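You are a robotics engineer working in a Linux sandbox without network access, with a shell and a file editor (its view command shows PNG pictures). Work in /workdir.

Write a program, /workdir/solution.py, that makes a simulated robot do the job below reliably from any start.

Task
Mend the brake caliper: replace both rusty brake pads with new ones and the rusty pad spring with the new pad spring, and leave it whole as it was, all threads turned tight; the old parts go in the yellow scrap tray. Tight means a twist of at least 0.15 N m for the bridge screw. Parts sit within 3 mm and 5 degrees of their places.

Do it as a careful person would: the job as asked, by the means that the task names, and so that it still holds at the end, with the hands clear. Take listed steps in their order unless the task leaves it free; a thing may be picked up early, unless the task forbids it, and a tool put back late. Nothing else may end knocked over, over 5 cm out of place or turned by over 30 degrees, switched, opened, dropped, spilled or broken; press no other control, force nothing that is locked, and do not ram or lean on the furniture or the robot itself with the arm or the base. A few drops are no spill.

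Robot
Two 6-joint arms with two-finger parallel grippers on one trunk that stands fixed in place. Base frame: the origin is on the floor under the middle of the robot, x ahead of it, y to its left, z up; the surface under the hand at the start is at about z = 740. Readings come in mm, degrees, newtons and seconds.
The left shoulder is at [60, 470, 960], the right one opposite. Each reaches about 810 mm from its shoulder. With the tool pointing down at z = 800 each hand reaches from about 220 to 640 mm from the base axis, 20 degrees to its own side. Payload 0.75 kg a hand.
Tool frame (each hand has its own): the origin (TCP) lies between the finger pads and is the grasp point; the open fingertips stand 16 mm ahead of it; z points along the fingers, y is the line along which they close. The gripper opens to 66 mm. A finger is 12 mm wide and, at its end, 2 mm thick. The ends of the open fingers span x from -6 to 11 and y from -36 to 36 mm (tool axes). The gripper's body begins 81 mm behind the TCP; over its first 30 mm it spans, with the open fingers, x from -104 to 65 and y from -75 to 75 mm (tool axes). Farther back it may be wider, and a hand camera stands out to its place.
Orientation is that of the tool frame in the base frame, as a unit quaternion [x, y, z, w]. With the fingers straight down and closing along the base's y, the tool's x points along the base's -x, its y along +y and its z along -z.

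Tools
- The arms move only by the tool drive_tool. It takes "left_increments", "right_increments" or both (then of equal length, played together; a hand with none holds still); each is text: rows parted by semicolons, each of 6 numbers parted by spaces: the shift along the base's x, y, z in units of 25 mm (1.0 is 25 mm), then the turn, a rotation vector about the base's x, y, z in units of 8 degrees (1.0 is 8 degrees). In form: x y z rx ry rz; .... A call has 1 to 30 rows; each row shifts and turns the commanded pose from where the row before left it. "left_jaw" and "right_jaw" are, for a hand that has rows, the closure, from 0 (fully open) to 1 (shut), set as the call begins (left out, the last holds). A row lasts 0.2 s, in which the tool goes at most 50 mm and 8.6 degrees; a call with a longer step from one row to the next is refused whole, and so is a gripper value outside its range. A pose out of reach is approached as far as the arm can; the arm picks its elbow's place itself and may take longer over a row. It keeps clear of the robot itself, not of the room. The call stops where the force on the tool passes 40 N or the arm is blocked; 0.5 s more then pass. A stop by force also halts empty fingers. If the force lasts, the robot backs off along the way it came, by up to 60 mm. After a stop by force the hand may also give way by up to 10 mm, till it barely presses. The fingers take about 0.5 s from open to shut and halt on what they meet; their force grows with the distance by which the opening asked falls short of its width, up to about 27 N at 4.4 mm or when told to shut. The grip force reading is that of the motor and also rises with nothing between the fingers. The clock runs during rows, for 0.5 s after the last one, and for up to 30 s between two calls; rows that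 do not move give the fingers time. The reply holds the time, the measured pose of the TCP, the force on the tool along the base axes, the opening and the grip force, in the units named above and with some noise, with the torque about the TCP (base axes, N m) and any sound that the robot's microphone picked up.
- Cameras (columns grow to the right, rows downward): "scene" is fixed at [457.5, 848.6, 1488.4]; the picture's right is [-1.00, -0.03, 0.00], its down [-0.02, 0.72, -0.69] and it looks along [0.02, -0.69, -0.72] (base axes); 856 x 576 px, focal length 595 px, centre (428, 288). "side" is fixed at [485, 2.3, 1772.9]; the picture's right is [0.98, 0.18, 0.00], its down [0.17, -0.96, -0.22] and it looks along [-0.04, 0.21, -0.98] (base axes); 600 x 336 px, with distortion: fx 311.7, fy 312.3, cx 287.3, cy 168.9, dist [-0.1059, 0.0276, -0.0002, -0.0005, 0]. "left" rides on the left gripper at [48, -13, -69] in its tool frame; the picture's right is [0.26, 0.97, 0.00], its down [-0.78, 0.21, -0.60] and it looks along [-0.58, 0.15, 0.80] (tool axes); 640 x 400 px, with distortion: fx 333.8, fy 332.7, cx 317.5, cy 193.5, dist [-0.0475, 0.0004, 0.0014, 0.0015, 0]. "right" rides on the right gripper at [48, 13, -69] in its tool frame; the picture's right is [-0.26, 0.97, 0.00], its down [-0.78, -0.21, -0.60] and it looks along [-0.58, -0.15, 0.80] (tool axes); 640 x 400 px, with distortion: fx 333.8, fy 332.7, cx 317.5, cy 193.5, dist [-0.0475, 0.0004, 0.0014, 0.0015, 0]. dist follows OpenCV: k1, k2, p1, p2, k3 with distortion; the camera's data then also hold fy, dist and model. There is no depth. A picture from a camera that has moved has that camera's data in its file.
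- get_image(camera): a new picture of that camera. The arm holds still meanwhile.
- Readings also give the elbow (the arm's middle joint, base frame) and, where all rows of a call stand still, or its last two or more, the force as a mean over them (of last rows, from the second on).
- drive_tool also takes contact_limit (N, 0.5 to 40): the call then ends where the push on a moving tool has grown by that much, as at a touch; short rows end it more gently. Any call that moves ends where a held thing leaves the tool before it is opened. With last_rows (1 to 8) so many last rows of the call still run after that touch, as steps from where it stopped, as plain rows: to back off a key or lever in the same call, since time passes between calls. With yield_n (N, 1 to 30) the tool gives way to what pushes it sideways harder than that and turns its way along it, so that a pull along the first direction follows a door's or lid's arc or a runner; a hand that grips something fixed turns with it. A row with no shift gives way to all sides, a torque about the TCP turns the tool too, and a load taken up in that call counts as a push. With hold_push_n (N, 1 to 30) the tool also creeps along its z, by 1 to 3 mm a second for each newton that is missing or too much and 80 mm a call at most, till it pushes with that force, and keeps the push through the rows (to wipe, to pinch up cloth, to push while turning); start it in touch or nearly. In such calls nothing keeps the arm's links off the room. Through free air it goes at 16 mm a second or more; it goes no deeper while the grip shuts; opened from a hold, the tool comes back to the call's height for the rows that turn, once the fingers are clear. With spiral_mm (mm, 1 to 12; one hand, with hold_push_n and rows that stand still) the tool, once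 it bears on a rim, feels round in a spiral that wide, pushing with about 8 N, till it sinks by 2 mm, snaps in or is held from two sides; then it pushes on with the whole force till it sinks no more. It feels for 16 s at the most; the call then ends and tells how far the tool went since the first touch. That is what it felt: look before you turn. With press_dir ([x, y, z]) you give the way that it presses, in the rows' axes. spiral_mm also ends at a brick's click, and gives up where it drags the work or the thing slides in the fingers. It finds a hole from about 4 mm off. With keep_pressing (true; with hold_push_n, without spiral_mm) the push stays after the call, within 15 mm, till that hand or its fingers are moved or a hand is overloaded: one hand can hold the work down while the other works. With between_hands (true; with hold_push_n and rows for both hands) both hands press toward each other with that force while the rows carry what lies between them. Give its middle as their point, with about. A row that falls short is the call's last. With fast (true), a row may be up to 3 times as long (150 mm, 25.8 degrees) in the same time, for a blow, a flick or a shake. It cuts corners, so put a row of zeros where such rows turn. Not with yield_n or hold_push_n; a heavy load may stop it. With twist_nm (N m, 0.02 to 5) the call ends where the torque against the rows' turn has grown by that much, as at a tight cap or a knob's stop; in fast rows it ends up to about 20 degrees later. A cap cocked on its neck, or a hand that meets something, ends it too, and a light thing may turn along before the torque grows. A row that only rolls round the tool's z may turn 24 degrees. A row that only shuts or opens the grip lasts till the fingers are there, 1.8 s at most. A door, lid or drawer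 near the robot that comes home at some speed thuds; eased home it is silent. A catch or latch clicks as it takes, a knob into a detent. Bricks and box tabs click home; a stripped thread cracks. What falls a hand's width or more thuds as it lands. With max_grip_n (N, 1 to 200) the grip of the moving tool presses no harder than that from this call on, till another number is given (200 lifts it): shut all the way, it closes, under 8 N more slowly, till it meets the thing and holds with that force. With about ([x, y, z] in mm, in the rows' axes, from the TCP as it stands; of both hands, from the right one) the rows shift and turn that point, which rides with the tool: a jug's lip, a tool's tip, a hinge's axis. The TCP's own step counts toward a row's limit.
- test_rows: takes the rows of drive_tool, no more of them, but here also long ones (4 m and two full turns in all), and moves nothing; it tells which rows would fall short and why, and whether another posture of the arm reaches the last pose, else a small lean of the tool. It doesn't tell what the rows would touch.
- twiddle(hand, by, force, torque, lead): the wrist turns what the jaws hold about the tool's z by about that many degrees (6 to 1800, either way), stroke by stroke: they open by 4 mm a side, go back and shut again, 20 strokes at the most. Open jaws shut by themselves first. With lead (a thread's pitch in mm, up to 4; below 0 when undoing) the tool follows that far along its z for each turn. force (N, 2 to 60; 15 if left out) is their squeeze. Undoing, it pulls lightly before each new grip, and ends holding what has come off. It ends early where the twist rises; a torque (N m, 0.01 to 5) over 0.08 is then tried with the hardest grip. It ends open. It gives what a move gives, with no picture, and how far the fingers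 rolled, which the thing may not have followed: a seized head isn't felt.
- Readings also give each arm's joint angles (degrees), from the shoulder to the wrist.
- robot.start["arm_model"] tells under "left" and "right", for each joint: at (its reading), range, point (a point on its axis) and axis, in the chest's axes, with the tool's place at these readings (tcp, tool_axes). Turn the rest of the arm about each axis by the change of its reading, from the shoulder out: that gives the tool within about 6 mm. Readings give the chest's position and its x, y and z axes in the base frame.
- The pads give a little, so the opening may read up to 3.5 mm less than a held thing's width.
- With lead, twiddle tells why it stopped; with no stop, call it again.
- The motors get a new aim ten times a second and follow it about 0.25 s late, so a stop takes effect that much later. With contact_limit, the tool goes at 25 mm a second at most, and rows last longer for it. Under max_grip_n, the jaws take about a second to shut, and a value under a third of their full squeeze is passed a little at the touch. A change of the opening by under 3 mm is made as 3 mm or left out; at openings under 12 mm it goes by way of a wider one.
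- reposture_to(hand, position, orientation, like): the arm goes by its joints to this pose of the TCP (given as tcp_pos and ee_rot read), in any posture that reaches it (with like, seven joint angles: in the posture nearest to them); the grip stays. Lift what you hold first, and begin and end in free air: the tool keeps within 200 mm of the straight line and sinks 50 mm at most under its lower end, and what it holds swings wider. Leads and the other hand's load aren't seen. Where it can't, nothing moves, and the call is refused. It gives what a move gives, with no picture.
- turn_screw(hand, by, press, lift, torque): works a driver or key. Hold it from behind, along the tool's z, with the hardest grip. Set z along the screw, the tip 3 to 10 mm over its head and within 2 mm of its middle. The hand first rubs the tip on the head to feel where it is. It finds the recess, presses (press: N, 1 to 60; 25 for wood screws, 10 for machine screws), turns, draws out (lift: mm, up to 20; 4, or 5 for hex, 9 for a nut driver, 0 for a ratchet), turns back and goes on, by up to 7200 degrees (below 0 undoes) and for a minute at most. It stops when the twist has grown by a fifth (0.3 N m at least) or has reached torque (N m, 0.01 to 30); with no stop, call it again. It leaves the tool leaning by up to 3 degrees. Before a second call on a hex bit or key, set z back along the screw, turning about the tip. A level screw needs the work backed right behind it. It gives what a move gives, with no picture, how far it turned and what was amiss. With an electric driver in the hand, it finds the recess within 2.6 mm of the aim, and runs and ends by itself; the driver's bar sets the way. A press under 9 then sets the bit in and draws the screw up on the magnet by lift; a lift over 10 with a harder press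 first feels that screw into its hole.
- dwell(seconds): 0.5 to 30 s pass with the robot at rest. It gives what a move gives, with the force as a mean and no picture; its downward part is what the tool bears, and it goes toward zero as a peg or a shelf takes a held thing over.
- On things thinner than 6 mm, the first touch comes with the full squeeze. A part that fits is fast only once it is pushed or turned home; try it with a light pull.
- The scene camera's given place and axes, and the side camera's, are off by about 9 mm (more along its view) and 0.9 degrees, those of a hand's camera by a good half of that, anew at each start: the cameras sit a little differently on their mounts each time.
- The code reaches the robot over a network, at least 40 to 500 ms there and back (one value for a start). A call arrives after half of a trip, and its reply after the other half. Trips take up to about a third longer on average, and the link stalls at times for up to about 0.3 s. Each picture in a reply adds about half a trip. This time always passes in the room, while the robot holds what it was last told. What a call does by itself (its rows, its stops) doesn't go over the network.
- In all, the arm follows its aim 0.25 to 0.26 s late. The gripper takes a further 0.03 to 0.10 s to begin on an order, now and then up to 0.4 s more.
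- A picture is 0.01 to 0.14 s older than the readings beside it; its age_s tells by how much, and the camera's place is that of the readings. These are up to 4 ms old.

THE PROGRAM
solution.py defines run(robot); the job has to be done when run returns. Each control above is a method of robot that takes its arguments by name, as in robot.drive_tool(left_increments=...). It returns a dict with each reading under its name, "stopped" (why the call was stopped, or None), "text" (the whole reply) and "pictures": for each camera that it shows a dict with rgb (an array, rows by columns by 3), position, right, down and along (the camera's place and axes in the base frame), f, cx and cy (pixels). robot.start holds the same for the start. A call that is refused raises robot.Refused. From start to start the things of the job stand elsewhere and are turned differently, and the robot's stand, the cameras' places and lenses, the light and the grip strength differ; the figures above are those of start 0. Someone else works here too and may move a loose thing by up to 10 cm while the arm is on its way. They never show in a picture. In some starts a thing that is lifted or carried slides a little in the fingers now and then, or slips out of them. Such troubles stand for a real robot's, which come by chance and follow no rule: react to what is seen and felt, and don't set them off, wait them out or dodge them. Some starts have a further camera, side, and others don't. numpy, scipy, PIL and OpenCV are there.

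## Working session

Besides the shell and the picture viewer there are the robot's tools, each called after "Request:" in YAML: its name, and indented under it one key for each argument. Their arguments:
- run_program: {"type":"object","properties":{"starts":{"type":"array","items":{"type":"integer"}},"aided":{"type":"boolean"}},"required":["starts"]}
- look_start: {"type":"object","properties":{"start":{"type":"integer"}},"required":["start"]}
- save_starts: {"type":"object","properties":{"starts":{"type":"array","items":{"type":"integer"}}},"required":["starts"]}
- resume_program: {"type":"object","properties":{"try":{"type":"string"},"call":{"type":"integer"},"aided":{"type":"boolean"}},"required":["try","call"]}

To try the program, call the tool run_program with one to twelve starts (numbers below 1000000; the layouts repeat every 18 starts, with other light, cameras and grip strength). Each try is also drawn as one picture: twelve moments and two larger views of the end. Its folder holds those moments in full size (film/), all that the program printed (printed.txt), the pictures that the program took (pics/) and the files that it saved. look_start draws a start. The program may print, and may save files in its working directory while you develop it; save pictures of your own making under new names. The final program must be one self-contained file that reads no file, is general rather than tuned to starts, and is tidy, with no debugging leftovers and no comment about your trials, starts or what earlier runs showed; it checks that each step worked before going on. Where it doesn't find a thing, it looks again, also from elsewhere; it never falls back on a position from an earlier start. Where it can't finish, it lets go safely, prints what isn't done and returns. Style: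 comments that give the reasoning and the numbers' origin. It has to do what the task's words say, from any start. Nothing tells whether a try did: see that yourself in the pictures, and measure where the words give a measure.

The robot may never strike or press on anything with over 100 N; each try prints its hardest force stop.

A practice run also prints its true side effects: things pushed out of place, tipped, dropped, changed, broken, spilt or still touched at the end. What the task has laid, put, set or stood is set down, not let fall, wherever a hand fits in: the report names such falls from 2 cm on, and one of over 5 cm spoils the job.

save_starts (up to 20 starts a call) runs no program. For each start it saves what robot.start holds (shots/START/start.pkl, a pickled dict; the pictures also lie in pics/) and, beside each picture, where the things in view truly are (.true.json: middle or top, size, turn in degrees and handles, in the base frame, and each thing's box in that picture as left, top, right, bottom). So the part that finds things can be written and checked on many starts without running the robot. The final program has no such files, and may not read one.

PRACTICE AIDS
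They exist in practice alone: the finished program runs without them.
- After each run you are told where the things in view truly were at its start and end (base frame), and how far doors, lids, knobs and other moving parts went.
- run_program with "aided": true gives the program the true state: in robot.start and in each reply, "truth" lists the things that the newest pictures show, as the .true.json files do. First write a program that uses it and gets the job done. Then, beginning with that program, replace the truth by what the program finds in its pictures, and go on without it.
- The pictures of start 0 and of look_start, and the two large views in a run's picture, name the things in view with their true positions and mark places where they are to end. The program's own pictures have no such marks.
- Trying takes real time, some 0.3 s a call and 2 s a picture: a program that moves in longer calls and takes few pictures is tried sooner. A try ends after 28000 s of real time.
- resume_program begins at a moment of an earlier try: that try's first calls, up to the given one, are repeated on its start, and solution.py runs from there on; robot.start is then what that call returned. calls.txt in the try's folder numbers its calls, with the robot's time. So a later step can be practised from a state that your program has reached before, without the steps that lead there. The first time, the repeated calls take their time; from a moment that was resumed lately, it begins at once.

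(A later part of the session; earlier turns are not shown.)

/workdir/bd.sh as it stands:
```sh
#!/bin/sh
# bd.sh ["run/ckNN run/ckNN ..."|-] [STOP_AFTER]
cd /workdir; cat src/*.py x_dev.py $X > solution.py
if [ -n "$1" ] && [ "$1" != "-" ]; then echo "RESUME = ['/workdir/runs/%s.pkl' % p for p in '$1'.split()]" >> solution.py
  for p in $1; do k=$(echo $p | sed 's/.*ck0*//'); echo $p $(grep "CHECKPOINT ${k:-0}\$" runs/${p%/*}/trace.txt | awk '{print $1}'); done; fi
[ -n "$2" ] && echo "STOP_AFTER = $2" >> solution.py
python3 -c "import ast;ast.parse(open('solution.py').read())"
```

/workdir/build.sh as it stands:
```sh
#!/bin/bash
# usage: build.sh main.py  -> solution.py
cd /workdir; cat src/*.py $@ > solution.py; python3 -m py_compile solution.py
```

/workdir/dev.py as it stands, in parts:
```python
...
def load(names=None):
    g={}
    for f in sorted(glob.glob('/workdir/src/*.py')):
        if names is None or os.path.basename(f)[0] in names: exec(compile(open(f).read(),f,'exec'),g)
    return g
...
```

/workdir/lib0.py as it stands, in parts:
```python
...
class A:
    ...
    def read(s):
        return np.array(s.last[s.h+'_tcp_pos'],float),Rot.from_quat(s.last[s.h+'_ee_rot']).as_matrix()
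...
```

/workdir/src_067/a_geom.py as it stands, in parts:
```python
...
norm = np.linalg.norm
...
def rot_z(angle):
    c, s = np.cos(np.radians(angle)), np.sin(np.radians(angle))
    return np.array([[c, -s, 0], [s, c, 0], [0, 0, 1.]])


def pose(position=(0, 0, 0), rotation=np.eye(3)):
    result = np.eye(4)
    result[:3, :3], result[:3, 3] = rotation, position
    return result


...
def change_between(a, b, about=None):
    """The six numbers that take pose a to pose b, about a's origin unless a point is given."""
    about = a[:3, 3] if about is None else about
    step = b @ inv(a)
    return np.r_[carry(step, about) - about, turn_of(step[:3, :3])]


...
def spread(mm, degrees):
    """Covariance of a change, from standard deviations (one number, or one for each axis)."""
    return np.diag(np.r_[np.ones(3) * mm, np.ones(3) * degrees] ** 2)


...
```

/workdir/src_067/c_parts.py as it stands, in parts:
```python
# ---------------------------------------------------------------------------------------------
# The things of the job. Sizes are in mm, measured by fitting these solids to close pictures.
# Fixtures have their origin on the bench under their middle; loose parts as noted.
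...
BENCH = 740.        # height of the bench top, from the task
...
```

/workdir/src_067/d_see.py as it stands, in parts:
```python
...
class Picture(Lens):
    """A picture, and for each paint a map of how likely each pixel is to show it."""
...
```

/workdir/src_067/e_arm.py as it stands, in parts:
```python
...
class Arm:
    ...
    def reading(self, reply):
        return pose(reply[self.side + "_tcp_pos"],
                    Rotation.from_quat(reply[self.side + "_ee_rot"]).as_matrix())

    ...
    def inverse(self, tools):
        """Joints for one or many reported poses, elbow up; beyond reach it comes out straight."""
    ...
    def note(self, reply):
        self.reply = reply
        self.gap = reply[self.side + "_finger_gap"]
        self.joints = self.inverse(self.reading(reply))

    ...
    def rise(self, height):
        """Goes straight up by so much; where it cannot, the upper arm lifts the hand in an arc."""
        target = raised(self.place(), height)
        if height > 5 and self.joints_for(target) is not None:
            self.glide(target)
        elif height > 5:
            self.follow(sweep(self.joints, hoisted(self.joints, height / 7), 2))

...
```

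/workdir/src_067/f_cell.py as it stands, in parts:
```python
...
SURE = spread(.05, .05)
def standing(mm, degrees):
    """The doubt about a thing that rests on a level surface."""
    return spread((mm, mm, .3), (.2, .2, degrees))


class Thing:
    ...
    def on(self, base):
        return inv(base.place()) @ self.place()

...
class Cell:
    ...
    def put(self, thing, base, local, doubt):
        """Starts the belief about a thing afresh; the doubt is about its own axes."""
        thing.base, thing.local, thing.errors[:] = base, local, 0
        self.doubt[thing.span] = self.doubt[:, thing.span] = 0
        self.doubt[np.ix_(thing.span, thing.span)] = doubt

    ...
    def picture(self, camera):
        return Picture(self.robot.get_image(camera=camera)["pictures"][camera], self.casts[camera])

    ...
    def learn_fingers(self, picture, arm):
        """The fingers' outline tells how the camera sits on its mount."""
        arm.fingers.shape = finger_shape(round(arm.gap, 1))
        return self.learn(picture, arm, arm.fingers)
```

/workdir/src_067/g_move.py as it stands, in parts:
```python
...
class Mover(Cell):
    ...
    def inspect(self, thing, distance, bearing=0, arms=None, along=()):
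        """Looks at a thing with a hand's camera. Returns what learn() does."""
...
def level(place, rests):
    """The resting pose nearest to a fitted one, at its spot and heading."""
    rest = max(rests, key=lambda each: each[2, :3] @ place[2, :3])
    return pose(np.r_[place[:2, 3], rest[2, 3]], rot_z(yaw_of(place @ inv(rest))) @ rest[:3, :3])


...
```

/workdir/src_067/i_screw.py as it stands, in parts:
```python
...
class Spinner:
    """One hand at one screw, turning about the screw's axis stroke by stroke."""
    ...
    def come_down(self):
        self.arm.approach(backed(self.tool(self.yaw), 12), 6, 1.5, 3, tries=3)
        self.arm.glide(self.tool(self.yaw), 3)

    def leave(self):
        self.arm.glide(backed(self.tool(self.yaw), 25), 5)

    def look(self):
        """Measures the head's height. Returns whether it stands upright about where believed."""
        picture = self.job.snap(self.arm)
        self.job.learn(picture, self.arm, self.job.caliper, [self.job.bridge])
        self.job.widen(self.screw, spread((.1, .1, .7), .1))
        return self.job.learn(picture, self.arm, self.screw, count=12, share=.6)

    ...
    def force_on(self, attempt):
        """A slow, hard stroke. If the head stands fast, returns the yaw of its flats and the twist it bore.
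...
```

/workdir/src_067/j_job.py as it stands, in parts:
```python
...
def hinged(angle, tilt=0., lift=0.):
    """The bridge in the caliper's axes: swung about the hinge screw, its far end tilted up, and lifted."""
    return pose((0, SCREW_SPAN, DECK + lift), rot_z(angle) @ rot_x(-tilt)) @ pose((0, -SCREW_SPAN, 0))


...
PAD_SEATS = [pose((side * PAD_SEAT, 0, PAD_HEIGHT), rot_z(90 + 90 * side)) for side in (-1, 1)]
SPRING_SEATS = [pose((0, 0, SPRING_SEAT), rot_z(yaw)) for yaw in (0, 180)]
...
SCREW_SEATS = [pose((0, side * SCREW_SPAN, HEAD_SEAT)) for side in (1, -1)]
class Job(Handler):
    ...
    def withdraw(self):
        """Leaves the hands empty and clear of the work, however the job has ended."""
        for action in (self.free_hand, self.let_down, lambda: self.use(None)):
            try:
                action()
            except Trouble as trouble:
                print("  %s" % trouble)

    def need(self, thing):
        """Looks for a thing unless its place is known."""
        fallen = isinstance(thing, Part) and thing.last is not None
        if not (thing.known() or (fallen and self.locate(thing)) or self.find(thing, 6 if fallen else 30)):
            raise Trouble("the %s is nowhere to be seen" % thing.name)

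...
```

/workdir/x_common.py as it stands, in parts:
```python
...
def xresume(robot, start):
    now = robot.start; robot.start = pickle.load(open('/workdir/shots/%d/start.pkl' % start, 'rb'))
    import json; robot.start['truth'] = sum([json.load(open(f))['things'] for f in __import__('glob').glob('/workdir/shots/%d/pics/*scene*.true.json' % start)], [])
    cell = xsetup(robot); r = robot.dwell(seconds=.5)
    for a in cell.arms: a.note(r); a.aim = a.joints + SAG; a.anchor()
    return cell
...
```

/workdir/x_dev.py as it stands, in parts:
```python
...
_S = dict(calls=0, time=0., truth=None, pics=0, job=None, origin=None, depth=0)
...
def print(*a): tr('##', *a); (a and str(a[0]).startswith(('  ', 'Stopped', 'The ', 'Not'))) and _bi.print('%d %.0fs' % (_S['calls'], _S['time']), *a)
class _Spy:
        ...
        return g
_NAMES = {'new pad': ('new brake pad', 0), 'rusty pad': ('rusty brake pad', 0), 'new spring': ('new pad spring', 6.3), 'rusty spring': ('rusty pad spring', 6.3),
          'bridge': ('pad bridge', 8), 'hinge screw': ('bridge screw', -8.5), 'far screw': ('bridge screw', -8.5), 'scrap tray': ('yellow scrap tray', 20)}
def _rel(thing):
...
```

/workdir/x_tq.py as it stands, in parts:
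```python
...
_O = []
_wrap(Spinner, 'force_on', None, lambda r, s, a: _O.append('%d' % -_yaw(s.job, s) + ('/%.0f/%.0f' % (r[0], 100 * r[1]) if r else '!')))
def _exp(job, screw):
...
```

```bash
cd /workdir && cat > x_meas.py <<'E'

LIMIT = 1e9
def _truth(job, name):
    return [(t['centre'], t['yaw'], t['tilt']) for t in _S['truth'] or [] if t['name'] == name]
def _yaw(job, s):
    p = s.screw.place()[:3, 3]
    for cam in (s.arm.side, 'scene'):
        job.picture(cam)
        ts = [t for t in _S['truth'] if t['name'] == 'bridge screw' and norm(np.array(t['centre'][:2]) - p[:2]) < 40]
        if ts: return ts[0]['yaw']
    return np.nan
def run(robot):
    spy = _Spy(robot); r = robot.dwell(seconds=.5)
    n = min({185: 2493, 184: 3927, 195: 2831, 179: 2663}.items(), key=lambda kv: abs(kv[1] - r['time']))[0]
    spy.start = _pk.load(open('/workdir/shots/%d/start.pkl' % n, 'rb'))
    self = Job(spy)
    for arm in self.arms:
        self.learn_fingers(Picture(spy.start["pictures"][arm.side]), arm)
        q = arm.inverse(arm.reading(r)); arm.joints = arm.aim = q; arm.note(r)
    for part, seat in [(self.bridge, hinged(0)), *zip(self.screws, SCREW_SEATS), *zip(self.new_pads, PAD_SEATS), (self.new_spring, SPRING_SEATS[0])]:
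        self.put(part, self.caliper, seat, SURE)
    self.need(self.caliper)
    places = [self.caliper.place() @ pose(rotation=rot_z(yaw)) for yaw in (0, 180)]
    place = min(places, key=lambda each: min(norm((each @ SCREW_SEATS[0])[:3, 3] - arm.shoulder) for arm in self.arms))
    self.put(self.caliper, None, level(place, self.caliper.rests), standing(10, 3))
    for arm in sorted(self.arms, key=lambda each: each is not self.busy):
        for distance, bearing in ((300, 0), (230, -70), (200, 70), (180, 140), (180, -130)):
            self.inspect(self.caliper, distance, bearing, [arm], [self.bridge])
    _bi.print(n, 'screws', _truth(self, 'bridge screw'), 'spring', _truth(self, 'new pad spring'))
    if n in (185, 179):
        for rep in range(2):
            for part, seat in [(self.new_spring, SPRING_SEATS[0]), *zip(self.new_pads, PAD_SEATS)]:
                self.put(part, self.caliper, seat, spread((2, 2, .3), (.3, .3, 2)))
                s = [round(float(self.inspect(part, 160 + 15 * rep, b + 25 * rep)), 2) for b in (-80, 0, 80, 160)]
                _bi.print(part.name, s, np.round(change_between(seat, part.on(self.caliper)), 2).tolist())
    if n == 184:
        self.floor = BENCH
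        s = Spinner(self, self.far_screw); s.come_down(); s.look(); _bi.print('rise', s.rise(), s.arm.side, s.lean, _yaw(self, s))
        out = []
        for k in range(20):
            r = s.force_on(k); out.append('%d' % _yaw(self, s) + ('/%.0f/%.0f' % (r[0], 100 * r[1]) if r else '!'))
        _bi.print(*out); s.leave()
    self.withdraw()
E
X=x_meas.py ./bd.sh -
```

```text
(no output)
```

Request:
resume_program:
  try: "068_start185"
  call: 1242
  aided: true

```text
start 185: the program ran to its end; ended at 2717 s after 100 calls; force stops 1, the hardest at 40 N; side effects: none; picture: runs/070_start185/film.png
truly, at the start (base frame, mm): new brake pad middle [498.0, -310.0, 776.0], turned -90.0 degrees; new brake pad middle [552.0, -310.0, 776.0], turned -90.0 degrees; new pad spring middle [435.0, -272.0, 746.0], turned 76.0 degrees; pad bridge middle [475.0, -50.0, 844.0], turned -90.0 degrees; bridge screw middle [475.0, 6.0, 843.0], turned -90.0 degrees; bridge screw middle [475.0, -106.0, 843.0], turned -90.0 degrees; rusty brake pad middle [456.0, -50.0, 816.0], turned -90.0 degrees; rusty brake pad middle [494.0, -50.0, 816.0], turned 90.0 degrees; rusty pad spring middle [475.0, -50.0, 836.0], turned -90.0 degrees; scrap top [485.0, 230.0, 744.0], turned -88.0 degrees; green t-handle hex key middle [320.0, -364.0, 800.0], turned -180.0 degrees; yellow scrap tray middle [485.0, 230.0, 760.0], turned -88.0 degrees
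truly, at the end (base frame, mm): new brake pad middle [494.0, -49.0, 816.0], turned 90.0 degrees; new brake pad middle [457.0, -49.0, 816.0], turned -90.0 degrees; new pad spring middle [477.0, -48.0, 836.0], turned 90.0 degrees; pad bridge middle [475.0, -50.0, 844.0], turned -90.0 degrees; bridge screw middle [475.0, 6.0, 843.0], turned -80.0 degrees; bridge screw middle [475.0, -106.0, 843.0], turned -113.0 degrees; rusty brake pad middle [502.0, 266.0, 776.0], turned 72.0 degrees; rusty brake pad middle [537.0, 231.0, 776.0], turned 92.0 degrees; rusty pad spring middle [452.0, 263.0, 750.0], turned 72.0 degrees; scrap top [485.0, 230.0, 744.0], turned -88.0 degrees; green t-handle hex key middle [320.0, -364.0, 800.0], turned -180.0 degrees; yellow scrap tray middle [485.0, 230.0, 760.0], turned -88.0 degrees
185 screws [([475.0, 6.0, 843.0], -80.0, 0), ([475.0, -106.0, 843.0], -113.0, 0)] spring [([477.0, -48.0, 836.0], 90.0, 0)]
new spring [0.84, 0.84, 0.85, 0.93] [-1.86, -1.0, 0.42, 0.05, 0.19, 0.31]
new pad [0.83, 0.0, 0.0, 0.93] [-0.09, -0.72, -0.01, 0.02, -0.19, 0.21]
new pad [0.85, 0.0, 0.85, 0.87] [-0.29, -0.27, 0.06, 0.01, -0.12, 0.13]
new spring [0.82, 0.83, 0.9, 0.92] [-1.42, -1.21, 0.25, 0.0, -0.05, 0.24]
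new pad [0.96, 0.0, 0.0, 0.95] [-0.09, -0.57, -0.01, 0.02, -0.1, 0.12]
new pad [0.83, 0.0, 0.0, 0.85] [-0.3, -0.47, 0.03, 0.04, -0.07, 0.18]
```

Request:
resume_program:
  try: "068_start184"
  call: 1994
  aided: true

```text
start 184: the program ran to its end; ended at 5009 s after 563 calls; force stops 0; side effects: none; picture: runs/071_start184/film.png
truly, at the start (base frame, mm): new brake pad middle [498.0, -210.0, 776.0], turned -90.0 degrees; new brake pad middle [552.0, -210.0, 776.0], turned -90.0 degrees; new pad spring middle [430.0, -100.0, 746.0], turned 155.0 degrees; pad bridge middle [475.0, 50.0, 844.0], turned -90.0 degrees; bridge screw middle [475.0, 106.0, 843.0], turned -90.0 degrees; bridge screw middle [475.0, -6.0, 843.0], turned -90.0 degrees; rusty brake pad middle [456.0, 50.0, 816.0], turned -90.0 degrees; rusty brake pad middle [493.0, 50.0, 816.0], turned 90.0 degrees; rusty pad spring middle [475.0, 50.0, 836.0], turned -90.0 degrees; scrap top [485.0, 330.0, 744.0], turned -88.0 degrees; green t-handle hex key middle [320.0, -264.0, 800.0], turned -180.0 degrees; yellow scrap tray middle [485.0, 330.0, 760.0], turned -88.0 degrees
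truly, at the end (base frame, mm): new brake pad middle [494.0, 50.0, 816.0], turned 90.0 degrees; new brake pad middle [457.0, 50.0, 816.0], turned -90.0 degrees; new pad spring middle [476.0, 49.0, 836.0], turned -90.0 degrees; pad bridge middle [475.0, 50.0, 844.0], turned -90.0 degrees; bridge screw middle [475.0, 106.0, 843.0], turned -110.0 degrees; bridge screw middle [475.0, -6.0, 843.0], turned -125.0 degrees; rusty brake pad middle [440.0, 291.0, 776.0], turned -88.0 degrees; rusty brake pad middle [469.0, 348.0, 776.0], turned -68.0 degrees; rusty pad spring middle [519.0, 366.0, 750.0], turned -88.0 degrees; scrap top [485.0, 330.0, 744.0], turned -88.0 degrees; green t-handle hex key middle [320.0, -264.0, 800.0], turned -180.0 degrees; yellow scrap tray middle [485.0, 330.0, 760.0], turned -88.0 degrees
184 screws [([475.0, 106.0, 843.0], -112.0, 0), ([475.0, -6.0, 843.0], -121.0, 0)] spring [([476.0, 49.0, 836.0], -90.0, 0)]
rise -0.09559704409343794 right 25 -121.0
-122/-20/19 -121/-19/14 -122/-22/16 -122/-21/17 -122! -122/-21/19 -123/-21/18 -122! -123/-21/15 -123! -123/-21/20 -123/-22/11 -124/-22/14 -124! -124/-23/15 -124/-22/14 -124/-22/20 -125/-26/15 -125/-23/14 -125!
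```

```bash
cd /workdir && ./build.sh && cmp solution.py solution_067.py && cmp solution.py runs/068_start195/solution.py && echo identical; grep -n -E "open\(|pickle|truth|imwrite|import " solution.py; grep -n -i -E "trial|\bstart [0-9]|earlier run|debug|TODO|practice|aided" solution.py; grep -n "print(" solution.py; python3 - <<'E'
import ast,re
s=open('/workdir/solution.py').read(); t=ast.parse(s)
names=[n.name for n in ast.walk(t) if isinstance(n,(ast.FunctionDef,ast.ClassDef))]
names+=[x.id for n in t.body if isinstance(n,ast.Assign) for tg in n.targets for x in ast.walk(tg) if isinstance(x,ast.Name)]
print('unused:',[n for n in names if len(re.findall(r'\b'+n+r'\b',s))<2 and n!='run'])
E
```

```text
identical
7:from collections import namedtuple
8:from functools import lru_cache
9:from itertools import islice
11:import cv2
12:import numpy as np
13:from scipy import ndimage
14:from scipy.spatial import ConvexHull, KDTree
15:from scipy.spatial.transform import Rotation
554:    """For trial places of an outline's points: how well they part their paints, summed."""
638:    paints, trials = blurred(picture.paint, 1.5), []
646:                trials.append((score.max(), shifted(place, np.r_[shifts[score.argmax()], 0])))
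648:    for _, place in sorted(trials, key=lambda trial: -trial[0])[:4]:
1805:        others, trials, least = self.scenery(arm, self.riders(part)), [], 20
1811:                trials.append((result.share - 5 / result.count - abs(swing) / 900, twist,
1817:        if trials:
1818:            _, twist, local = max(trials, key=lambda trial: trial[0])
2182:                print("  %s; trying again" % trouble)
2211:                print("  %s" % trouble)
2585:        print("  the %s is at about %.2f N m" % (screw.name, tightness))
2595:            print(steps[0][0])
2598:        print("Not done: %s." % "; ".join(job.unsure) if job.unsure else "The caliper is mended.")
2600:        print("Stopped, since %s. Not done: %s." % (trouble, "; ".join(name for name, _ in steps)))
unused: []
```

Request:
run_program:
  starts: [196,197,198,199,200,201,202,203,204,205,206,207]

```text
start 196: the program ran to its end; ended at 2970 s after 1413 calls; force stops 0; side effects: none; picture: runs/072_start196/film.png
truly, at the start (base frame, mm): new brake pad middle [498.0, -310.0, 776.0], turned -90.0 degrees; new brake pad middle [552.0, -310.0, 776.0], turned -90.0 degrees; new pad spring middle [605.0, -332.0, 746.0], turned -88.0 degrees; pad bridge middle [475.0, -50.0, 844.0], turned -90.0 degrees; bridge screw middle [475.0, 6.0, 843.0], turned -90.0 degrees; bridge screw middle [475.0, -106.0, 843.0], turned -90.0 degrees; rusty brake pad middle [456.0, -50.0, 816.0], turned -90.0 degrees; rusty brake pad middle [494.0, -50.0, 816.0], turned 90.0 degrees; rusty pad spring middle [475.0, -50.0, 836.0], turned -90.0 degrees; scrap top [485.0, 230.0, 744.0], turned -88.0 degrees; green t-handle hex key middle [320.0, -364.0, 800.0], turned -180.0 degrees; yellow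 scrap tray middle [485.0, 230.0, 760.0], turned -88.0 degrees
truly, at the end (base frame, mm): new brake pad middle [493.0, -49.0, 816.0], turned 90.0 degrees; new brake pad middle [457.0, -49.0, 816.0], turned -90.0 degrees; new pad spring middle [476.0, -49.0, 836.0], turned -90.0 degrees; pad bridge middle [475.0, -50.0, 844.0], turned -90.0 degrees; bridge screw middle [475.0, 6.0, 843.0], turned -131.0 degrees; bridge screw middle [475.0, -106.0, 843.0], turned -111.0 degrees; rusty brake pad middle [502.0, 266.0, 776.0], turned 72.0 degrees; rusty brake pad middle [536.0, 230.0, 776.0], turned 92.0 degrees; rusty pad spring middle [454.0, 265.0, 750.0], turned 72.0 degrees; scrap top [485.0, 230.0, 744.0], turned -88.0 degrees; green t-handle hex key middle [320.0, -364.0, 800.0], turned -180.0 degrees; yellow scrap tray middle [485.0, 230.0, 760.0], turned -88.0 degrees
find the parts
undo the far screw
loosen the hinge screw
swing the bridge aside
scrap the rusty spring
scrap the first rusty pad
scrap the second rusty pad
fit the first new pad
fit the second new pad
fit the new spring
swing the bridge back
drop the far screw into its hole
tighten the far screw
  the far screw is at about 0.25 N m
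tighten the hinge screw
  the hinge screw is at about 0.26 N m
The caliper is mended.

start 197: the program ran to its end; ended at 2829 s after 1340 calls; force stops 0; side effects: none; picture: runs/072_start197/film.png
truly, at the start (base frame, mm): new brake pad middle [498.0, -210.0, 776.0], turned -90.0 degrees; new brake pad middle [552.0, -210.0, 776.0], turned -90.0 degrees; new pad spring middle [707.0, -196.0, 746.0], turned 125.0 degrees; pad bridge middle [475.0, 50.0, 844.0], turned -90.0 degrees; bridge screw middle [475.0, 106.0, 843.0], turned -90.0 degrees; bridge screw middle [475.0, -6.0, 843.0], turned -90.0 degrees; rusty brake pad middle [456.0, 50.0, 816.0], turned -90.0 degrees; rusty brake pad middle [494.0, 50.0, 816.0], turned 90.0 degrees; rusty pad spring middle [475.0, 50.0, 836.0], turned -90.0 degrees; scrap top [485.0, 330.0, 744.0], turned -88.0 degrees; yellow scrap tray middle [485.0, 330.0, 760.0], turned -88.0 degrees
truly, at the end (base frame, mm): new brake pad middle [493.0, 49.0, 816.0], turned 90.0 degrees; new brake pad middle [457.0, 49.0, 816.0], turned -90.0 degrees; new pad spring middle [475.0, 50.0, 836.0], turned 90.0 degrees; pad bridge middle [475.0, 50.0, 844.0], turned -90.0 degrees; bridge screw middle [475.0, 106.0, 843.0], turned -114.0 degrees; bridge screw middle [475.0, -6.0, 843.0], turned -141.0 degrees; rusty brake pad middle [535.0, 296.0, 776.0], turned -87.0 degrees; rusty brake pad middle [453.0, 382.0, 776.0], turned 52.0 degrees; rusty pad spring middle [454.0, 291.0, 750.0], turned -108.0 degrees; scrap top [486.0, 330.0, 744.0], turned -88.0 degrees; green t-handle hex key middle [320.0, -264.0, 800.0], turned -180.0 degrees; yellow scrap tray middle [486.0, 330.0, 760.0], turned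 -88.0 degrees
find the parts
undo the far screw
loosen the hinge screw
swing the bridge aside
scrap the rusty spring
scrap the first rusty pad
scrap the second rusty pad
fit the first new pad
  the left arm cannot reach [452.  44. 917.]; trying again
fit the second new pad
fit the new spring
  the new spring is not where it was; trying again
swing the bridge back
drop the far screw into its hole
tighten the far screw
  the far screw is at about 0.29 N m
tighten the hinge screw
  the hinge screw is at about 0.30 N m
The caliper is mended.

start 198: the program ran to its end; ended at 1881 s after 838 calls; force stops 0; side effects: none; picture: runs/072_start198/film.png
truly, at the start (base frame, mm): new brake pad middle [498.0, -110.0, 776.0], turned -90.0 degrees; new brake pad middle [552.0, -110.0, 776.0], turned -90.0 degrees; new pad spring middle [417.0, -27.0, 746.0], turned 41.0 degrees; pad bridge middle [475.0, 150.0, 844.0], turned -90.0 degrees; bridge screw middle [475.0, 206.0, 843.0], turned -90.0 degrees; bridge screw middle [475.0, 94.0, 843.0], turned -90.0 degrees; rusty brake pad middle [456.0, 150.0, 816.0], turned -90.0 degrees; rusty brake pad middle [494.0, 150.0, 816.0], turned 90.0 degrees; rusty pad spring middle [475.0, 150.0, 836.0], turned -90.0 degrees; scrap top [485.0, 430.0, 744.0], turned -88.0 degrees; green t-handle hex key middle [320.0, -164.0, 800.0], turned -180.0 degrees; yellow scrap tray middle [485.0, 430.0, 760.0], turned -88.0 degrees
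truly, at the end (base frame, mm): new brake pad middle [498.0, -110.0, 776.0], turned -90.0 degrees; new brake pad middle [612.0, -73.0, 747.0], turned -60.0 degrees; new pad spring middle [417.0, -27.0, 746.0], turned 41.0 degrees; pad bridge middle [511.0, 249.0, 838.0], turned 51.0 degrees; bridge screw middle [475.0, 206.0, 849.0], turned -26.0 degrees; bridge screw middle [545.0, 293.0, 830.0], turned -130.0 degrees; rusty brake pad middle [536.0, 396.0, 776.0], turned -88.0 degrees; rusty brake pad middle [469.0, 465.0, 776.0], turned 172.0 degrees; rusty pad spring middle [454.0, 390.0, 750.0], turned -108.0 degrees; scrap top [485.0, 430.0, 744.0], turned -88.0 degrees; green t-handle hex key middle [320.0, -164.0, 800.0], turned -180.0 degrees; yellow scrap tray middle [485.0, 430.0, 760.0], turned -88.0 degrees
find the parts
undo the far screw
loosen the hinge screw
swing the bridge aside
  the bridge slipped out of the fingers; trying again
  the bridge slipped out of the fingers; trying again
scrap the rusty spring
scrap the first rusty pad
scrap the second rusty pad
fit the first new pad
  the new pad slipped out of the fingers; trying again
  the new pad was not between the fingers; trying again
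  the new pad was not between the fingers; trying again
  the new pad was not between the fingers; trying again
  the new pad was not between the fingers; trying again
  the new pad was not between the fingers; trying again
  the new pad lies where no hand gets at it; trying again
  the new pad lies where no hand gets at it; trying again
  the new pad lies where no hand gets at it; trying again
  the new pad lies where no hand gets at it; trying again
  the new pad lies where no hand gets at it; trying again
  the new pad lies where no hand gets at it; trying again
  the new pad lies where no hand gets at it; trying again
  the new pad lies where no hand gets at it; trying again
  the new pad lies where no hand gets at it; trying again
Stopped, since the new pad lies where no hand gets at it. Not done: fit the first new pad; fit the second new pad; fit the new spring; swing the bridge back; drop the far screw into its hole; tighten the far screw; tighten the hinge screw.

start 199: the program ran to its end; ended at 2360 s after 1148 calls; force stops 0; side effects: none; picture: runs/072_start199/film.png
truly, at the start (base frame, mm): new brake pad middle [498.0, -410.0, 776.0], turned -90.0 degrees; new brake pad middle [552.0, -410.0, 776.0], turned -90.0 degrees; new pad spring middle [593.0, -133.0, 746.0], turned -68.0 degrees; pad bridge middle [475.0, -150.0, 844.0], turned -90.0 degrees; bridge screw middle [475.0, -94.0, 843.0], turned -90.0 degrees; bridge screw middle [475.0, -206.0, 843.0], turned -90.0 degrees; rusty brake pad middle [456.0, -150.0, 816.0], turned -90.0 degrees; rusty brake pad middle [494.0, -150.0, 816.0], turned 90.0 degrees; rusty pad spring middle [475.0, -150.0, 836.0], turned -90.0 degrees; scrap top [485.0, 130.0, 744.0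], turned -88.0 degrees; green t-handle hex key middle [320.0, -464.0, 800.0], turned -180.0 degrees; yellow scrap tray middle [485.0, 130.0, 760.0], turned -88.0 degrees
truly, at the end (base frame, mm): new brake pad middle [457.0, -149.0, 816.0], turned -90.0 degrees; new brake pad middle [494.0, -149.0, 816.0], turned 90.0 degrees; new pad spring middle [477.0, -151.0, 836.0], turned -90.0 degrees; pad bridge middle [475.0, -150.0, 844.0], turned -90.0 degrees; bridge screw middle [475.0, -94.0, 843.0], turned 43.0 degrees; bridge screw middle [475.0, -206.0, 843.0], turned -111.0 degrees; rusty brake pad middle [470.0, 74.0, 776.0], turned -28.0 degrees; rusty brake pad middle [518.0, 167.0, 776.0], turned 112.0 degrees; rusty pad spring middle [450.0, 164.0, 750.0], turned -88.0 degrees; scrap top [485.0, 130.0, 744.0], turned -88.0 degrees; green t-handle hex key middle [320.0, -464.0, 800.0], turned -180.0 degrees
find the parts
undo the far screw
loosen the hinge screw
swing the bridge aside
scrap the rusty spring
scrap the first rusty pad
scrap the second rusty pad
fit the first new pad
fit the second new pad
fit the new spring
  the new spring slipped out of the fingers; trying again
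swing the bridge back
drop the far screw into its hole
tighten the far screw
  the far screw is at about 0.25 N m
tighten the hinge screw
  the hinge screw is at about 0.27 N m
The caliper is mended.

start 200: the program ran to its end; ended at 2464 s after 1279 calls; force stops 0; side effects: none; picture: runs/072_start200/film.png
truly, at the start (base frame, mm): new brake pad middle [498.0, -210.0, 776.0], turned -90.0 degrees; new brake pad middle [552.0, -210.0, 776.0], turned -90.0 degrees; new pad spring middle [699.0, -261.0, 746.0], turned -103.0 degrees; pad bridge middle [475.0, 50.0, 844.0], turned -90.0 degrees; bridge screw middle [475.0, 106.0, 843.0], turned -90.0 degrees; bridge screw middle [475.0, -6.0, 843.0], turned -90.0 degrees; rusty brake pad middle [456.0, 50.0, 816.0], turned -90.0 degrees; rusty brake pad middle [493.0, 50.0, 816.0], turned 90.0 degrees; rusty pad spring middle [475.0, 50.0, 836.0], turned -90.0 degrees; scrap top [485.0, 330.0, 744.0], turned -88.0 degrees; green t-handle hex key middle [320.0, -264.0, 800.0], turned -180.0 degrees; yellow scrap tray middle [485.0, 330.0, 760.0], turned -88.0 degrees; caliper leaflet middle [755.0, 31.0, 873.0], turned -84.0 degrees
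truly, at the end (base frame, mm): new brake pad middle [494.0, 50.0, 816.0], turned 90.0 degrees; new brake pad middle [457.0, 50.0, 816.0], turned -90.0 degrees; new pad spring middle [476.0, 49.0, 836.0], turned 90.0 degrees; pad bridge middle [475.0, 50.0, 844.0], turned -90.0 degrees; bridge screw middle [475.0, 106.0, 843.0], turned -114.0 degrees; bridge screw middle [475.0, -6.0, 843.0], turned -160.0 degrees; rusty brake pad middle [536.0, 297.0, 776.0], turned -87.0 degrees; rusty brake pad middle [517.0, 385.0, 776.0], turned -48.0 degrees; rusty pad spring middle [456.0, 328.0, 750.0], turned -108.0 degrees; scrap top [485.0, 330.0, 744.0], turned -88.0 degrees; green t-handle hex key middle [320.0, -264.0, 800.0], turned -180.0 degrees; yellow scrap tray middle [485.0, 330.0, 760.0], turned -88.0 degrees
find the parts
undo the far screw
loosen the hinge screw
swing the bridge aside
scrap the rusty spring
scrap the first rusty pad
scrap the second rusty pad
fit the first new pad
fit the second new pad
fit the new spring
swing the bridge back
drop the far screw into its hole
tighten the far screw
  the far screw is at about 0.32 N m
tighten the hinge screw
  the hinge screw is at about 0.26 N m
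The caliper is mended.

start 201: the program ran to its end; ended at 4053 s after 2062 calls; force stops 0; side effects: none; picture: runs/072_start201/film.png
truly, at the start (base frame, mm): new brake pad middle [498.0, -210.0, 776.0], turned -90.0 degrees; new brake pad middle [552.0, -210.0, 776.0], turned -90.0 degrees; new pad spring middle [322.0, 9.0, 746.0], turned 88.0 degrees; pad bridge middle [475.0, 50.0, 844.0], turned -90.0 degrees; bridge screw middle [475.0, 106.0, 843.0], turned -90.0 degrees; bridge screw middle [475.0, -6.0, 843.0], turned -90.0 degrees; rusty brake pad middle [456.0, 50.0, 816.0], turned -90.0 degrees; rusty brake pad middle [493.0, 50.0, 816.0], turned 90.0 degrees; rusty pad spring middle [475.0, 50.0, 836.0], turned -90.0 degrees; scrap top [485.0, 330.0, 744.0], turned -88.0 degrees; green t-handle hex key middle [320.0, -264.0, 800.0], turned -180.0 degrees; yellow scrap tray middle [485.0, 330.0, 760.0], turned -88.0 degrees
truly, at the end (base frame, mm): new brake pad middle [494.0, 50.0, 816.0], turned 90.0 degrees; new brake pad middle [457.0, 50.0, 816.0], turned -90.0 degrees; new pad spring middle [475.0, 50.0, 836.0], turned -90.0 degrees; pad bridge middle [475.0, 50.0, 844.0], turned -90.0 degrees; bridge screw middle [475.0, 106.0, 843.0], turned -110.0 degrees; bridge screw middle [475.0, -6.0, 843.0], turned -85.0 degrees; rusty brake pad middle [439.0, 292.0, 776.0], turned -88.0 degrees; rusty brake pad middle [470.0, 348.0, 776.0], turned -68.0 degrees; rusty pad spring middle [521.0, 365.0, 750.0], turned -88.0 degrees; scrap top [486.0, 330.0, 744.0], turned -88.0 degrees; green t-handle hex key middle [320.0, -264.0, 800.0], turned -180.0 degrees; yellow scrap tray middle [486.0, 330.0, 760.0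], turned -88.0 degrees
find the parts
undo the far screw
loosen the hinge screw
swing the bridge aside
scrap the rusty spring
scrap the first rusty pad
  the rusty pad slipped out of the fingers; trying again
scrap the second rusty pad
fit the first new pad
fit the second new pad
fit the new spring
swing the bridge back
  the bridge slipped out of the fingers; trying again
drop the far screw into its hole
tighten the far screw
  the far screw is at about 0.20 N m
tighten the hinge screw
  the hinge screw is at about 0.24 N m
The caliper is mended.

start 202: the program ran to its end; ended at 3811 s after 1754 calls; force stops 0; side effects: none; picture: runs/072_start202/film.png
truly, at the start (base frame, mm): new brake pad middle [498.0, -210.0, 776.0], turned -90.0 degrees; new brake pad middle [552.0, -210.0, 776.0], turned -90.0 degrees; new pad spring middle [430.0, -100.0, 746.0], turned 155.0 degrees; pad bridge middle [475.0, 50.0, 844.0], turned -90.0 degrees; bridge screw middle [475.0, 106.0, 843.0], turned -90.0 degrees; bridge screw middle [475.0, -6.0, 843.0], turned -90.0 degrees; rusty brake pad middle [456.0, 50.0, 816.0], turned -90.0 degrees; rusty brake pad middle [494.0, 50.0, 816.0], turned 90.0 degrees; rusty pad spring middle [475.0, 50.0, 836.0], turned -90.0 degrees; scrap top [485.0, 330.0, 744.0], turned -88.0 degrees; green t-handle hex key middle [320.0, -264.0, 800.0], turned -180.0 degrees; yellow scrap tray middle [485.0, 330.0, 760.0], turned -88.0 degrees
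truly, at the end (base frame, mm): new brake pad middle [494.0, 49.0, 816.0], turned 90.0 degrees; new brake pad middle [457.0, 49.0, 816.0], turned -90.0 degrees; new pad spring middle [475.0, 51.0, 836.0], turned -90.0 degrees; pad bridge middle [475.0, 50.0, 844.0], turned -90.0 degrees; bridge screw middle [475.0, 106.0, 843.0], turned -112.0 degrees; bridge screw middle [475.0, -6.0, 843.0], turned -178.0 degrees; rusty brake pad middle [441.0, 292.0, 776.0], turned -87.0 degrees; rusty brake pad middle [469.0, 347.0, 776.0], turned -68.0 degrees; rusty pad spring middle [525.0, 301.0, 750.0], turned 92.0 degrees; scrap top [485.0, 330.0, 744.0], turned -88.0 degrees; green t-handle hex key middle [320.0, -264.0, 800.0], turned -180.0 degrees; yellow scrap tray middle [485.0, 330.0, 760.0], turned -88.0 degrees
find the parts
undo the far screw
loosen the hinge screw
swing the bridge aside
scrap the rusty spring
scrap the first rusty pad
scrap the second rusty pad
  the rusty pad slipped out of the fingers; trying again
fit the first new pad
fit the second new pad
fit the new spring
swing the bridge back
drop the far screw into its hole
tighten the far screw
  the far screw is at about 0.17 N m
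tighten the hinge screw
  the hinge screw is at about 0.25 N m
The caliper is mended.

start 203: the program ran to its end; ended at 3553 s after 1583 calls; force stops 0; side effects: none; picture: runs/072_start203/film.png
truly, at the start (base frame, mm): new brake pad middle [498.0, -310.0, 776.0], turned -90.0 degrees; new brake pad middle [552.0, -310.0, 776.0], turned -90.0 degrees; new pad spring middle [435.0, -272.0, 746.0], turned 76.0 degrees; pad bridge middle [475.0, -50.0, 844.0], turned -90.0 degrees; bridge screw middle [475.0, 6.0, 843.0], turned -90.0 degrees; bridge screw middle [475.0, -106.0, 843.0], turned -90.0 degrees; rusty brake pad middle [456.0, -50.0, 816.0], turned -90.0 degrees; rusty brake pad middle [494.0, -50.0, 816.0], turned 90.0 degrees; rusty pad spring middle [475.0, -50.0, 836.0], turned -90.0 degrees; scrap top [485.0, 230.0, 744.0], turned -88.0 degrees; yellow scrap tray middle [485.0, 230.0, 760.0], turned -88.0 degrees; green t-handle hex key middle [320.0, -364.0, 800.0], turned -180.0 degrees
truly, at the end (base frame, mm): new brake pad middle [494.0, -49.0, 816.0], turned 90.0 degrees; new brake pad middle [456.0, -49.0, 816.0], turned -90.0 degrees; new pad spring middle [475.0, -49.0, 836.0], turned 90.0 degrees; pad bridge middle [475.0, -50.0, 844.0], turned -90.0 degrees; bridge screw middle [475.0, 6.0, 843.0], turned -113.0 degrees; bridge screw middle [475.0, -106.0, 843.0], turned -111.0 degrees; rusty brake pad middle [501.0, 265.0, 776.0], turned 72.0 degrees; rusty brake pad middle [534.0, 232.0, 776.0], turned 92.0 degrees; rusty pad spring middle [454.0, 263.0, 750.0], turned 72.0 degrees; scrap top [486.0, 229.0, 744.0], turned -88.0 degrees; green t-handle hex key middle [320.0, -364.0, 800.0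], turned -180.0 degrees; yellow scrap tray middle [486.0, 229.0, 760.0], turned -88.0 degrees
find the parts
undo the far screw
loosen the hinge screw
swing the bridge aside
scrap the rusty spring
scrap the first rusty pad
scrap the second rusty pad
fit the first new pad
fit the second new pad
fit the new spring
swing the bridge back
drop the far screw into its hole
tighten the far screw
  the far screw is at about 0.23 N m
tighten the hinge screw
  the hinge screw is at about 0.29 N m
The caliper is mended.

start 204: the program ran to its end; ended at 3926 s after 1927 calls; force stops 0; side effects: none; picture: runs/072_start204/film.png
truly, at the start (base frame, mm): new brake pad middle [498.0, -210.0, 776.0], turned -90.0 degrees; new brake pad middle [552.0, -210.0, 776.0], turned -90.0 degrees; new pad spring middle [417.0, -237.0, 746.0], turned 118.0 degrees; pad bridge middle [475.0, 50.0, 844.0], turned -90.0 degrees; bridge screw middle [475.0, 106.0, 843.0], turned -90.0 degrees; bridge screw middle [475.0, -6.0, 843.0], turned -90.0 degrees; rusty brake pad middle [456.0, 50.0, 816.0], turned -90.0 degrees; rusty brake pad middle [494.0, 50.0, 816.0], turned 90.0 degrees; rusty pad spring middle [475.0, 50.0, 836.0], turned -90.0 degrees; scrap top [485.0, 330.0, 744.0], turned -88.0 degrees; green t-handle hex key middle [320.0, -264.0, 800.0], turned -180.0 degrees; yellow scrap tray middle [485.0, 330.0, 760.0], turned -88.0 degrees
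truly, at the end (base frame, mm): new brake pad middle [494.0, 49.0, 816.0], turned 90.0 degrees; new brake pad middle [457.0, 49.0, 816.0], turned -90.0 degrees; new pad spring middle [475.0, 50.0, 836.0], turned -90.0 degrees; pad bridge middle [475.0, 50.0, 844.0], turned -90.0 degrees; bridge screw middle [475.0, 106.0, 843.0], turned -113.0 degrees; bridge screw middle [475.0, -6.0, 843.0], turned 177.0 degrees; rusty brake pad middle [538.0, 296.0, 776.0], turned -88.0 degrees; rusty brake pad middle [454.0, 379.0, 776.0], turned 54.0 degrees; rusty pad spring middle [457.0, 291.0, 750.0], turned -108.0 degrees; scrap top [487.0, 329.0, 744.0], turned -88.0 degrees; green t-handle hex key middle [320.0, -264.0, 800.0], turned -180.0 degrees; yellow scrap tray middle [487.0, 329.0, 760.0], turned -88.0 degrees
find the parts
undo the far screw
loosen the hinge screw
swing the bridge aside
scrap the rusty spring
scrap the first rusty pad
scrap the second rusty pad
fit the first new pad
fit the second new pad
fit the new spring
swing the bridge back
drop the far screw into its hole
tighten the far screw
  the far screw is at about 0.23 N m
tighten the hinge screw
  the hinge screw is at about 0.26 N m
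The caliper is mended.

start 205: the program ran to its end; ended at 2825 s after 1360 calls; force stops 0; side effects: none; picture: runs/072_start205/film.png
truly, at the start (base frame, mm): new brake pad middle [498.0, -210.0, 776.0], turned -90.0 degrees; new brake pad middle [552.0, -210.0, 776.0], turned -90.0 degrees; new pad spring middle [375.0, 91.0, 746.0], turned 59.0 degrees; pad bridge middle [475.0, 50.0, 844.0], turned -90.0 degrees; bridge screw middle [475.0, 106.0, 843.0], turned -90.0 degrees; bridge screw middle [475.0, -6.0, 843.0], turned -90.0 degrees; rusty brake pad middle [456.0, 50.0, 816.0], turned -90.0 degrees; rusty brake pad middle [494.0, 50.0, 816.0], turned 90.0 degrees; rusty pad spring middle [475.0, 50.0, 836.0], turned -90.0 degrees; scrap top [485.0, 330.0, 744.0], turned -88.0 degrees; green t-handle hex key middle [320.0, -264.0, 800.0], turned -180.0 degrees; yellow scrap tray middle [485.0, 330.0, 760.0], turned -88.0 degrees; caliper leaflet middle [729.0, -30.0, 873.0], turned -96.0 degrees
truly, at the end (base frame, mm): new brake pad middle [494.0, 49.0, 816.0], turned 90.0 degrees; new brake pad middle [457.0, 49.0, 816.0], turned -90.0 degrees; new pad spring middle [476.0, 50.0, 836.0], turned 90.0 degrees; pad bridge middle [475.0, 50.0, 844.0], turned -90.0 degrees; bridge screw middle [475.0, 106.0, 843.0], turned -116.0 degrees; bridge screw middle [475.0, -6.0, 843.0], turned -172.0 degrees; rusty brake pad middle [534.0, 296.0, 776.0], turned -88.0 degrees; rusty brake pad middle [517.0, 366.0, 776.0], turned 72.0 degrees; rusty pad spring middle [454.0, 325.0, 750.0], turned -108.0 degrees; scrap top [485.0, 330.0, 744.0], turned -88.0 degrees; green t-handle hex key middle [320.0, -264.0, 800.0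], turned -180.0 degrees; yellow scrap tray middle [485.0, 330.0, 760.0], turned -88.0 degrees
find the parts
undo the far screw
loosen the hinge screw
swing the bridge aside
scrap the rusty spring
scrap the first rusty pad
scrap the second rusty pad
fit the first new pad
fit the second new pad
fit the new spring
swing the bridge back
drop the far screw into its hole
tighten the far screw
  the far screw is at about 0.27 N m
tighten the hinge screw
  the hinge screw is at about 0.27 N m
The caliper is mended.

start 206: the program ran to its end; ended at 2806 s after 1299 calls; force stops 0; side effects: none; picture: runs/072_start206/film.png
truly, at the start (base frame, mm): new brake pad middle [498.0, -210.0, 776.0], turned -90.0 degrees; new brake pad middle [552.0, -210.0, 776.0], turned -90.0 degrees; new pad spring middle [415.0, -166.0, 746.0], turned 22.0 degrees; pad bridge middle [475.0, 50.0, 844.0], turned -90.0 degrees; bridge screw middle [475.0, 106.0, 843.0], turned -90.0 degrees; bridge screw middle [475.0, -6.0, 843.0], turned -90.0 degrees; rusty brake pad middle [456.0, 50.0, 816.0], turned -90.0 degrees; rusty brake pad middle [494.0, 50.0, 816.0], turned 90.0 degrees; rusty pad spring middle [475.0, 50.0, 836.0], turned -90.0 degrees; scrap top [485.0, 330.0, 744.0], turned -88.0 degrees; green t-handle hex key middle [320.0, -264.0, 800.0], turned -180.0 degrees; yellow scrap tray middle [485.0, 330.0, 760.0], turned -88.0 degrees
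truly, at the end (base frame, mm): new brake pad middle [494.0, 49.0, 816.0], turned 90.0 degrees; new brake pad middle [457.0, 49.0, 816.0], turned -90.0 degrees; new pad spring middle [476.0, 51.0, 836.0], turned 90.0 degrees; pad bridge middle [475.0, 50.0, 844.0], turned -91.0 degrees; bridge screw middle [475.0, 106.0, 843.0], turned -114.0 degrees; bridge screw middle [475.0, -6.0, 843.0], turned 11.0 degrees; rusty brake pad middle [536.0, 296.0, 776.0], turned -87.0 degrees; rusty brake pad middle [515.0, 387.0, 776.0], turned -48.0 degrees; rusty pad spring middle [453.0, 348.0, 750.0], turned -108.0 degrees; scrap top [485.0, 330.0, 744.0], turned -88.0 degrees; green t-handle hex key middle [320.0, -264.0, 800.0], turned -180.0 degrees; yellow scrap tray middle [485.0, 330.0, 760.0], turned -88.0 degrees
find the parts
undo the far screw
loosen the hinge screw
swing the bridge aside
scrap the rusty spring
scrap the first rusty pad
scrap the second rusty pad
fit the first new pad
fit the second new pad
fit the new spring
  the new spring is not where it was; trying again
swing the bridge back
drop the far screw into its hole
tighten the far screw
  the far screw is at about 0.29 N m
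tighten the hinge screw
  the hinge screw is at about 0.29 N m
The caliper is mended.

start 207: the program ran to its end; ended at 3949 s after 1838 calls; force stops 0; side effects: none; picture: runs/072_start207/film.png
truly, at the start (base frame, mm): new brake pad middle [548.0, -360.0, 776.0], turned -90.0 degrees; new brake pad middle [602.0, -360.0, 776.0], turned -90.0 degrees; new pad spring middle [412.0, -190.0, 746.0], turned 88.0 degrees; pad bridge middle [525.0, -100.0, 844.0], turned -90.0 degrees; bridge screw middle [525.0, -44.0, 843.0], turned -90.0 degrees; bridge screw middle [525.0, -156.0, 843.0], turned -90.0 degrees; rusty brake pad middle [506.0, -100.0, 816.0], turned -90.0 degrees; rusty brake pad middle [544.0, -100.0, 816.0], turned 90.0 degrees; rusty pad spring middle [525.0, -100.0, 836.0], turned -90.0 degrees; scrap top [535.0, 180.0, 744.0], turned -88.0 degrees; yellow scrap tray middle [535.0, 180.0, 760.0], turned -88.0 degrees; green t-handle hex key middle [370.0, -414.0, 800.0], turned -180.0 degrees
truly, at the end (base frame, mm): new brake pad middle [543.0, -99.0, 816.0], turned 90.0 degrees; new brake pad middle [507.0, -99.0, 816.0], turned -90.0 degrees; new pad spring middle [526.0, -99.0, 836.0], turned 90.0 degrees; pad bridge middle [525.0, -100.0, 844.0], turned -90.0 degrees; bridge screw middle [525.0, -44.0, 843.0], turned -118.0 degrees; bridge screw middle [525.0, -156.0, 843.0], turned -112.0 degrees; rusty brake pad middle [566.0, 218.0, 776.0], turned -88.0 degrees; rusty brake pad middle [505.0, 125.0, 776.0], turned 132.0 degrees; rusty pad spring middle [506.0, 214.0, 750.0], turned 72.0 degrees; scrap top [535.0, 180.0, 744.0], turned -88.0 degrees; green t-handle hex key middle [370.0, -414.0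, 800.0], turned -180.0 degrees
find the parts
undo the far screw
loosen the hinge screw
swing the bridge aside
scrap the rusty spring
scrap the first rusty pad
scrap the second rusty pad
fit the first new pad
fit the second new pad
fit the new spring
swing the bridge back
drop the far screw into its hole
tighten the far screw
  the far screw is at about 0.24 N m
tighten the hinge screw
  the hinge screw is at about 0.25 N m
The caliper is mended.
```

```bash
cd /workdir && ls runs/072_start198/pics/*.png | xargs -n1 basename | sed 's/.png//' | sort -n | awk -F_ '$1>560' | tr '\n' ' '; echo; wc -l runs/072_start198/calls.txt; cat src/h_*.py | wc -l; grep -n "def \|^class " src/h_*.py
```

```text
569_right 573_right 578_right 580_right 582_right 586_right 588_right 590_right 601_right 606_right 611_right 614_right 616_right 620_right 622_right 624_right 637_right 640_right 645_right 648_right 651_right 654_right 656_right 660_right 672_right 676_right 681_right 684_right 686_right 690_right 692_right 695_right 708_right 711_right 716_right 719_right 722_right 727_right 730_right 736_right 739_right 742_right 747_right 750_right 755_right 758_right 760_right 766_right 770_right 775_right 778_right 781_right 786_right 789_right 794_right 798_right 800_right 805_right 809_right 814_right 817_right 820_right 825_right 828_right 834_right 837_right 840_right 845_right 848_right 853_right 856_right 858_right 863_right 867_right 873_right 876_right 879_right 884_right 887_right 892_right 894_right 896_right 
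838 runs/072_start198/calls.txt
434
12:def pinches(point, axis, width, play, extra=0., slant=0):
27:def all_round(points, axis, width, play, extra, depths=(5, 3, 1.5, 0, -1), step=10):
38:def askew(grips, up):
51:def squared(tool):
58:def blindness(place, grips):
64:def stance(shape, rotation):
69:class Part(Thing):
75:    def __init__(self, name, shape, paint, period, draw, grips, makeshifts, tilts=()):
85:    def admits(self, grip):
90:    def drawbacks(self, grips):
98:def held_doubt(local, mm, degrees, twist=.4):
104:class Handler(Mover):
107:    def strains(self, grips, places, lift):
114:    def clear(self, part, place, grip, others=None, berth=0.):
121:    def clear_of_bench(self, part, rest, grip, drop=.5):
124:    def taking(self, part, grips):
132:    def any_grips(self, part, grips=None):
142:    def righting_grips(self, part, rest):
157:    def bench_places(self, part, rest=None):
179:    def plan(self, part, places, lift, care=1., extra=0.):
210:    def plan_aside(self, part, grips, take, drop=.5):
229:            def goes_on(p, berth):
245:    def best_place(self, arm, places, lift, extra=0.):
254:    def put_aside(self, arm):
268:    def bring_out(self, part):
286:    def lift_of(self, part):
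291:    def sees(self, arm, part, ends=0.):
298:    def grasp(self, arm, part, grip):
300:        def tool(back=0):
303:        def check():
337:    def pick(self, arm, part, grip):
355:    def check_hold(self, arm, over=None):
369:    def refit(self, picture, arm):
389:    def carrying(self, arm, place):
393:    def release(self, arm, base, local, doubt):
402:    def bring_over(self, arm, place, height):
409:    def set_down(self, arm, base, local):
411:        def place():
414:        def tool(height):
```

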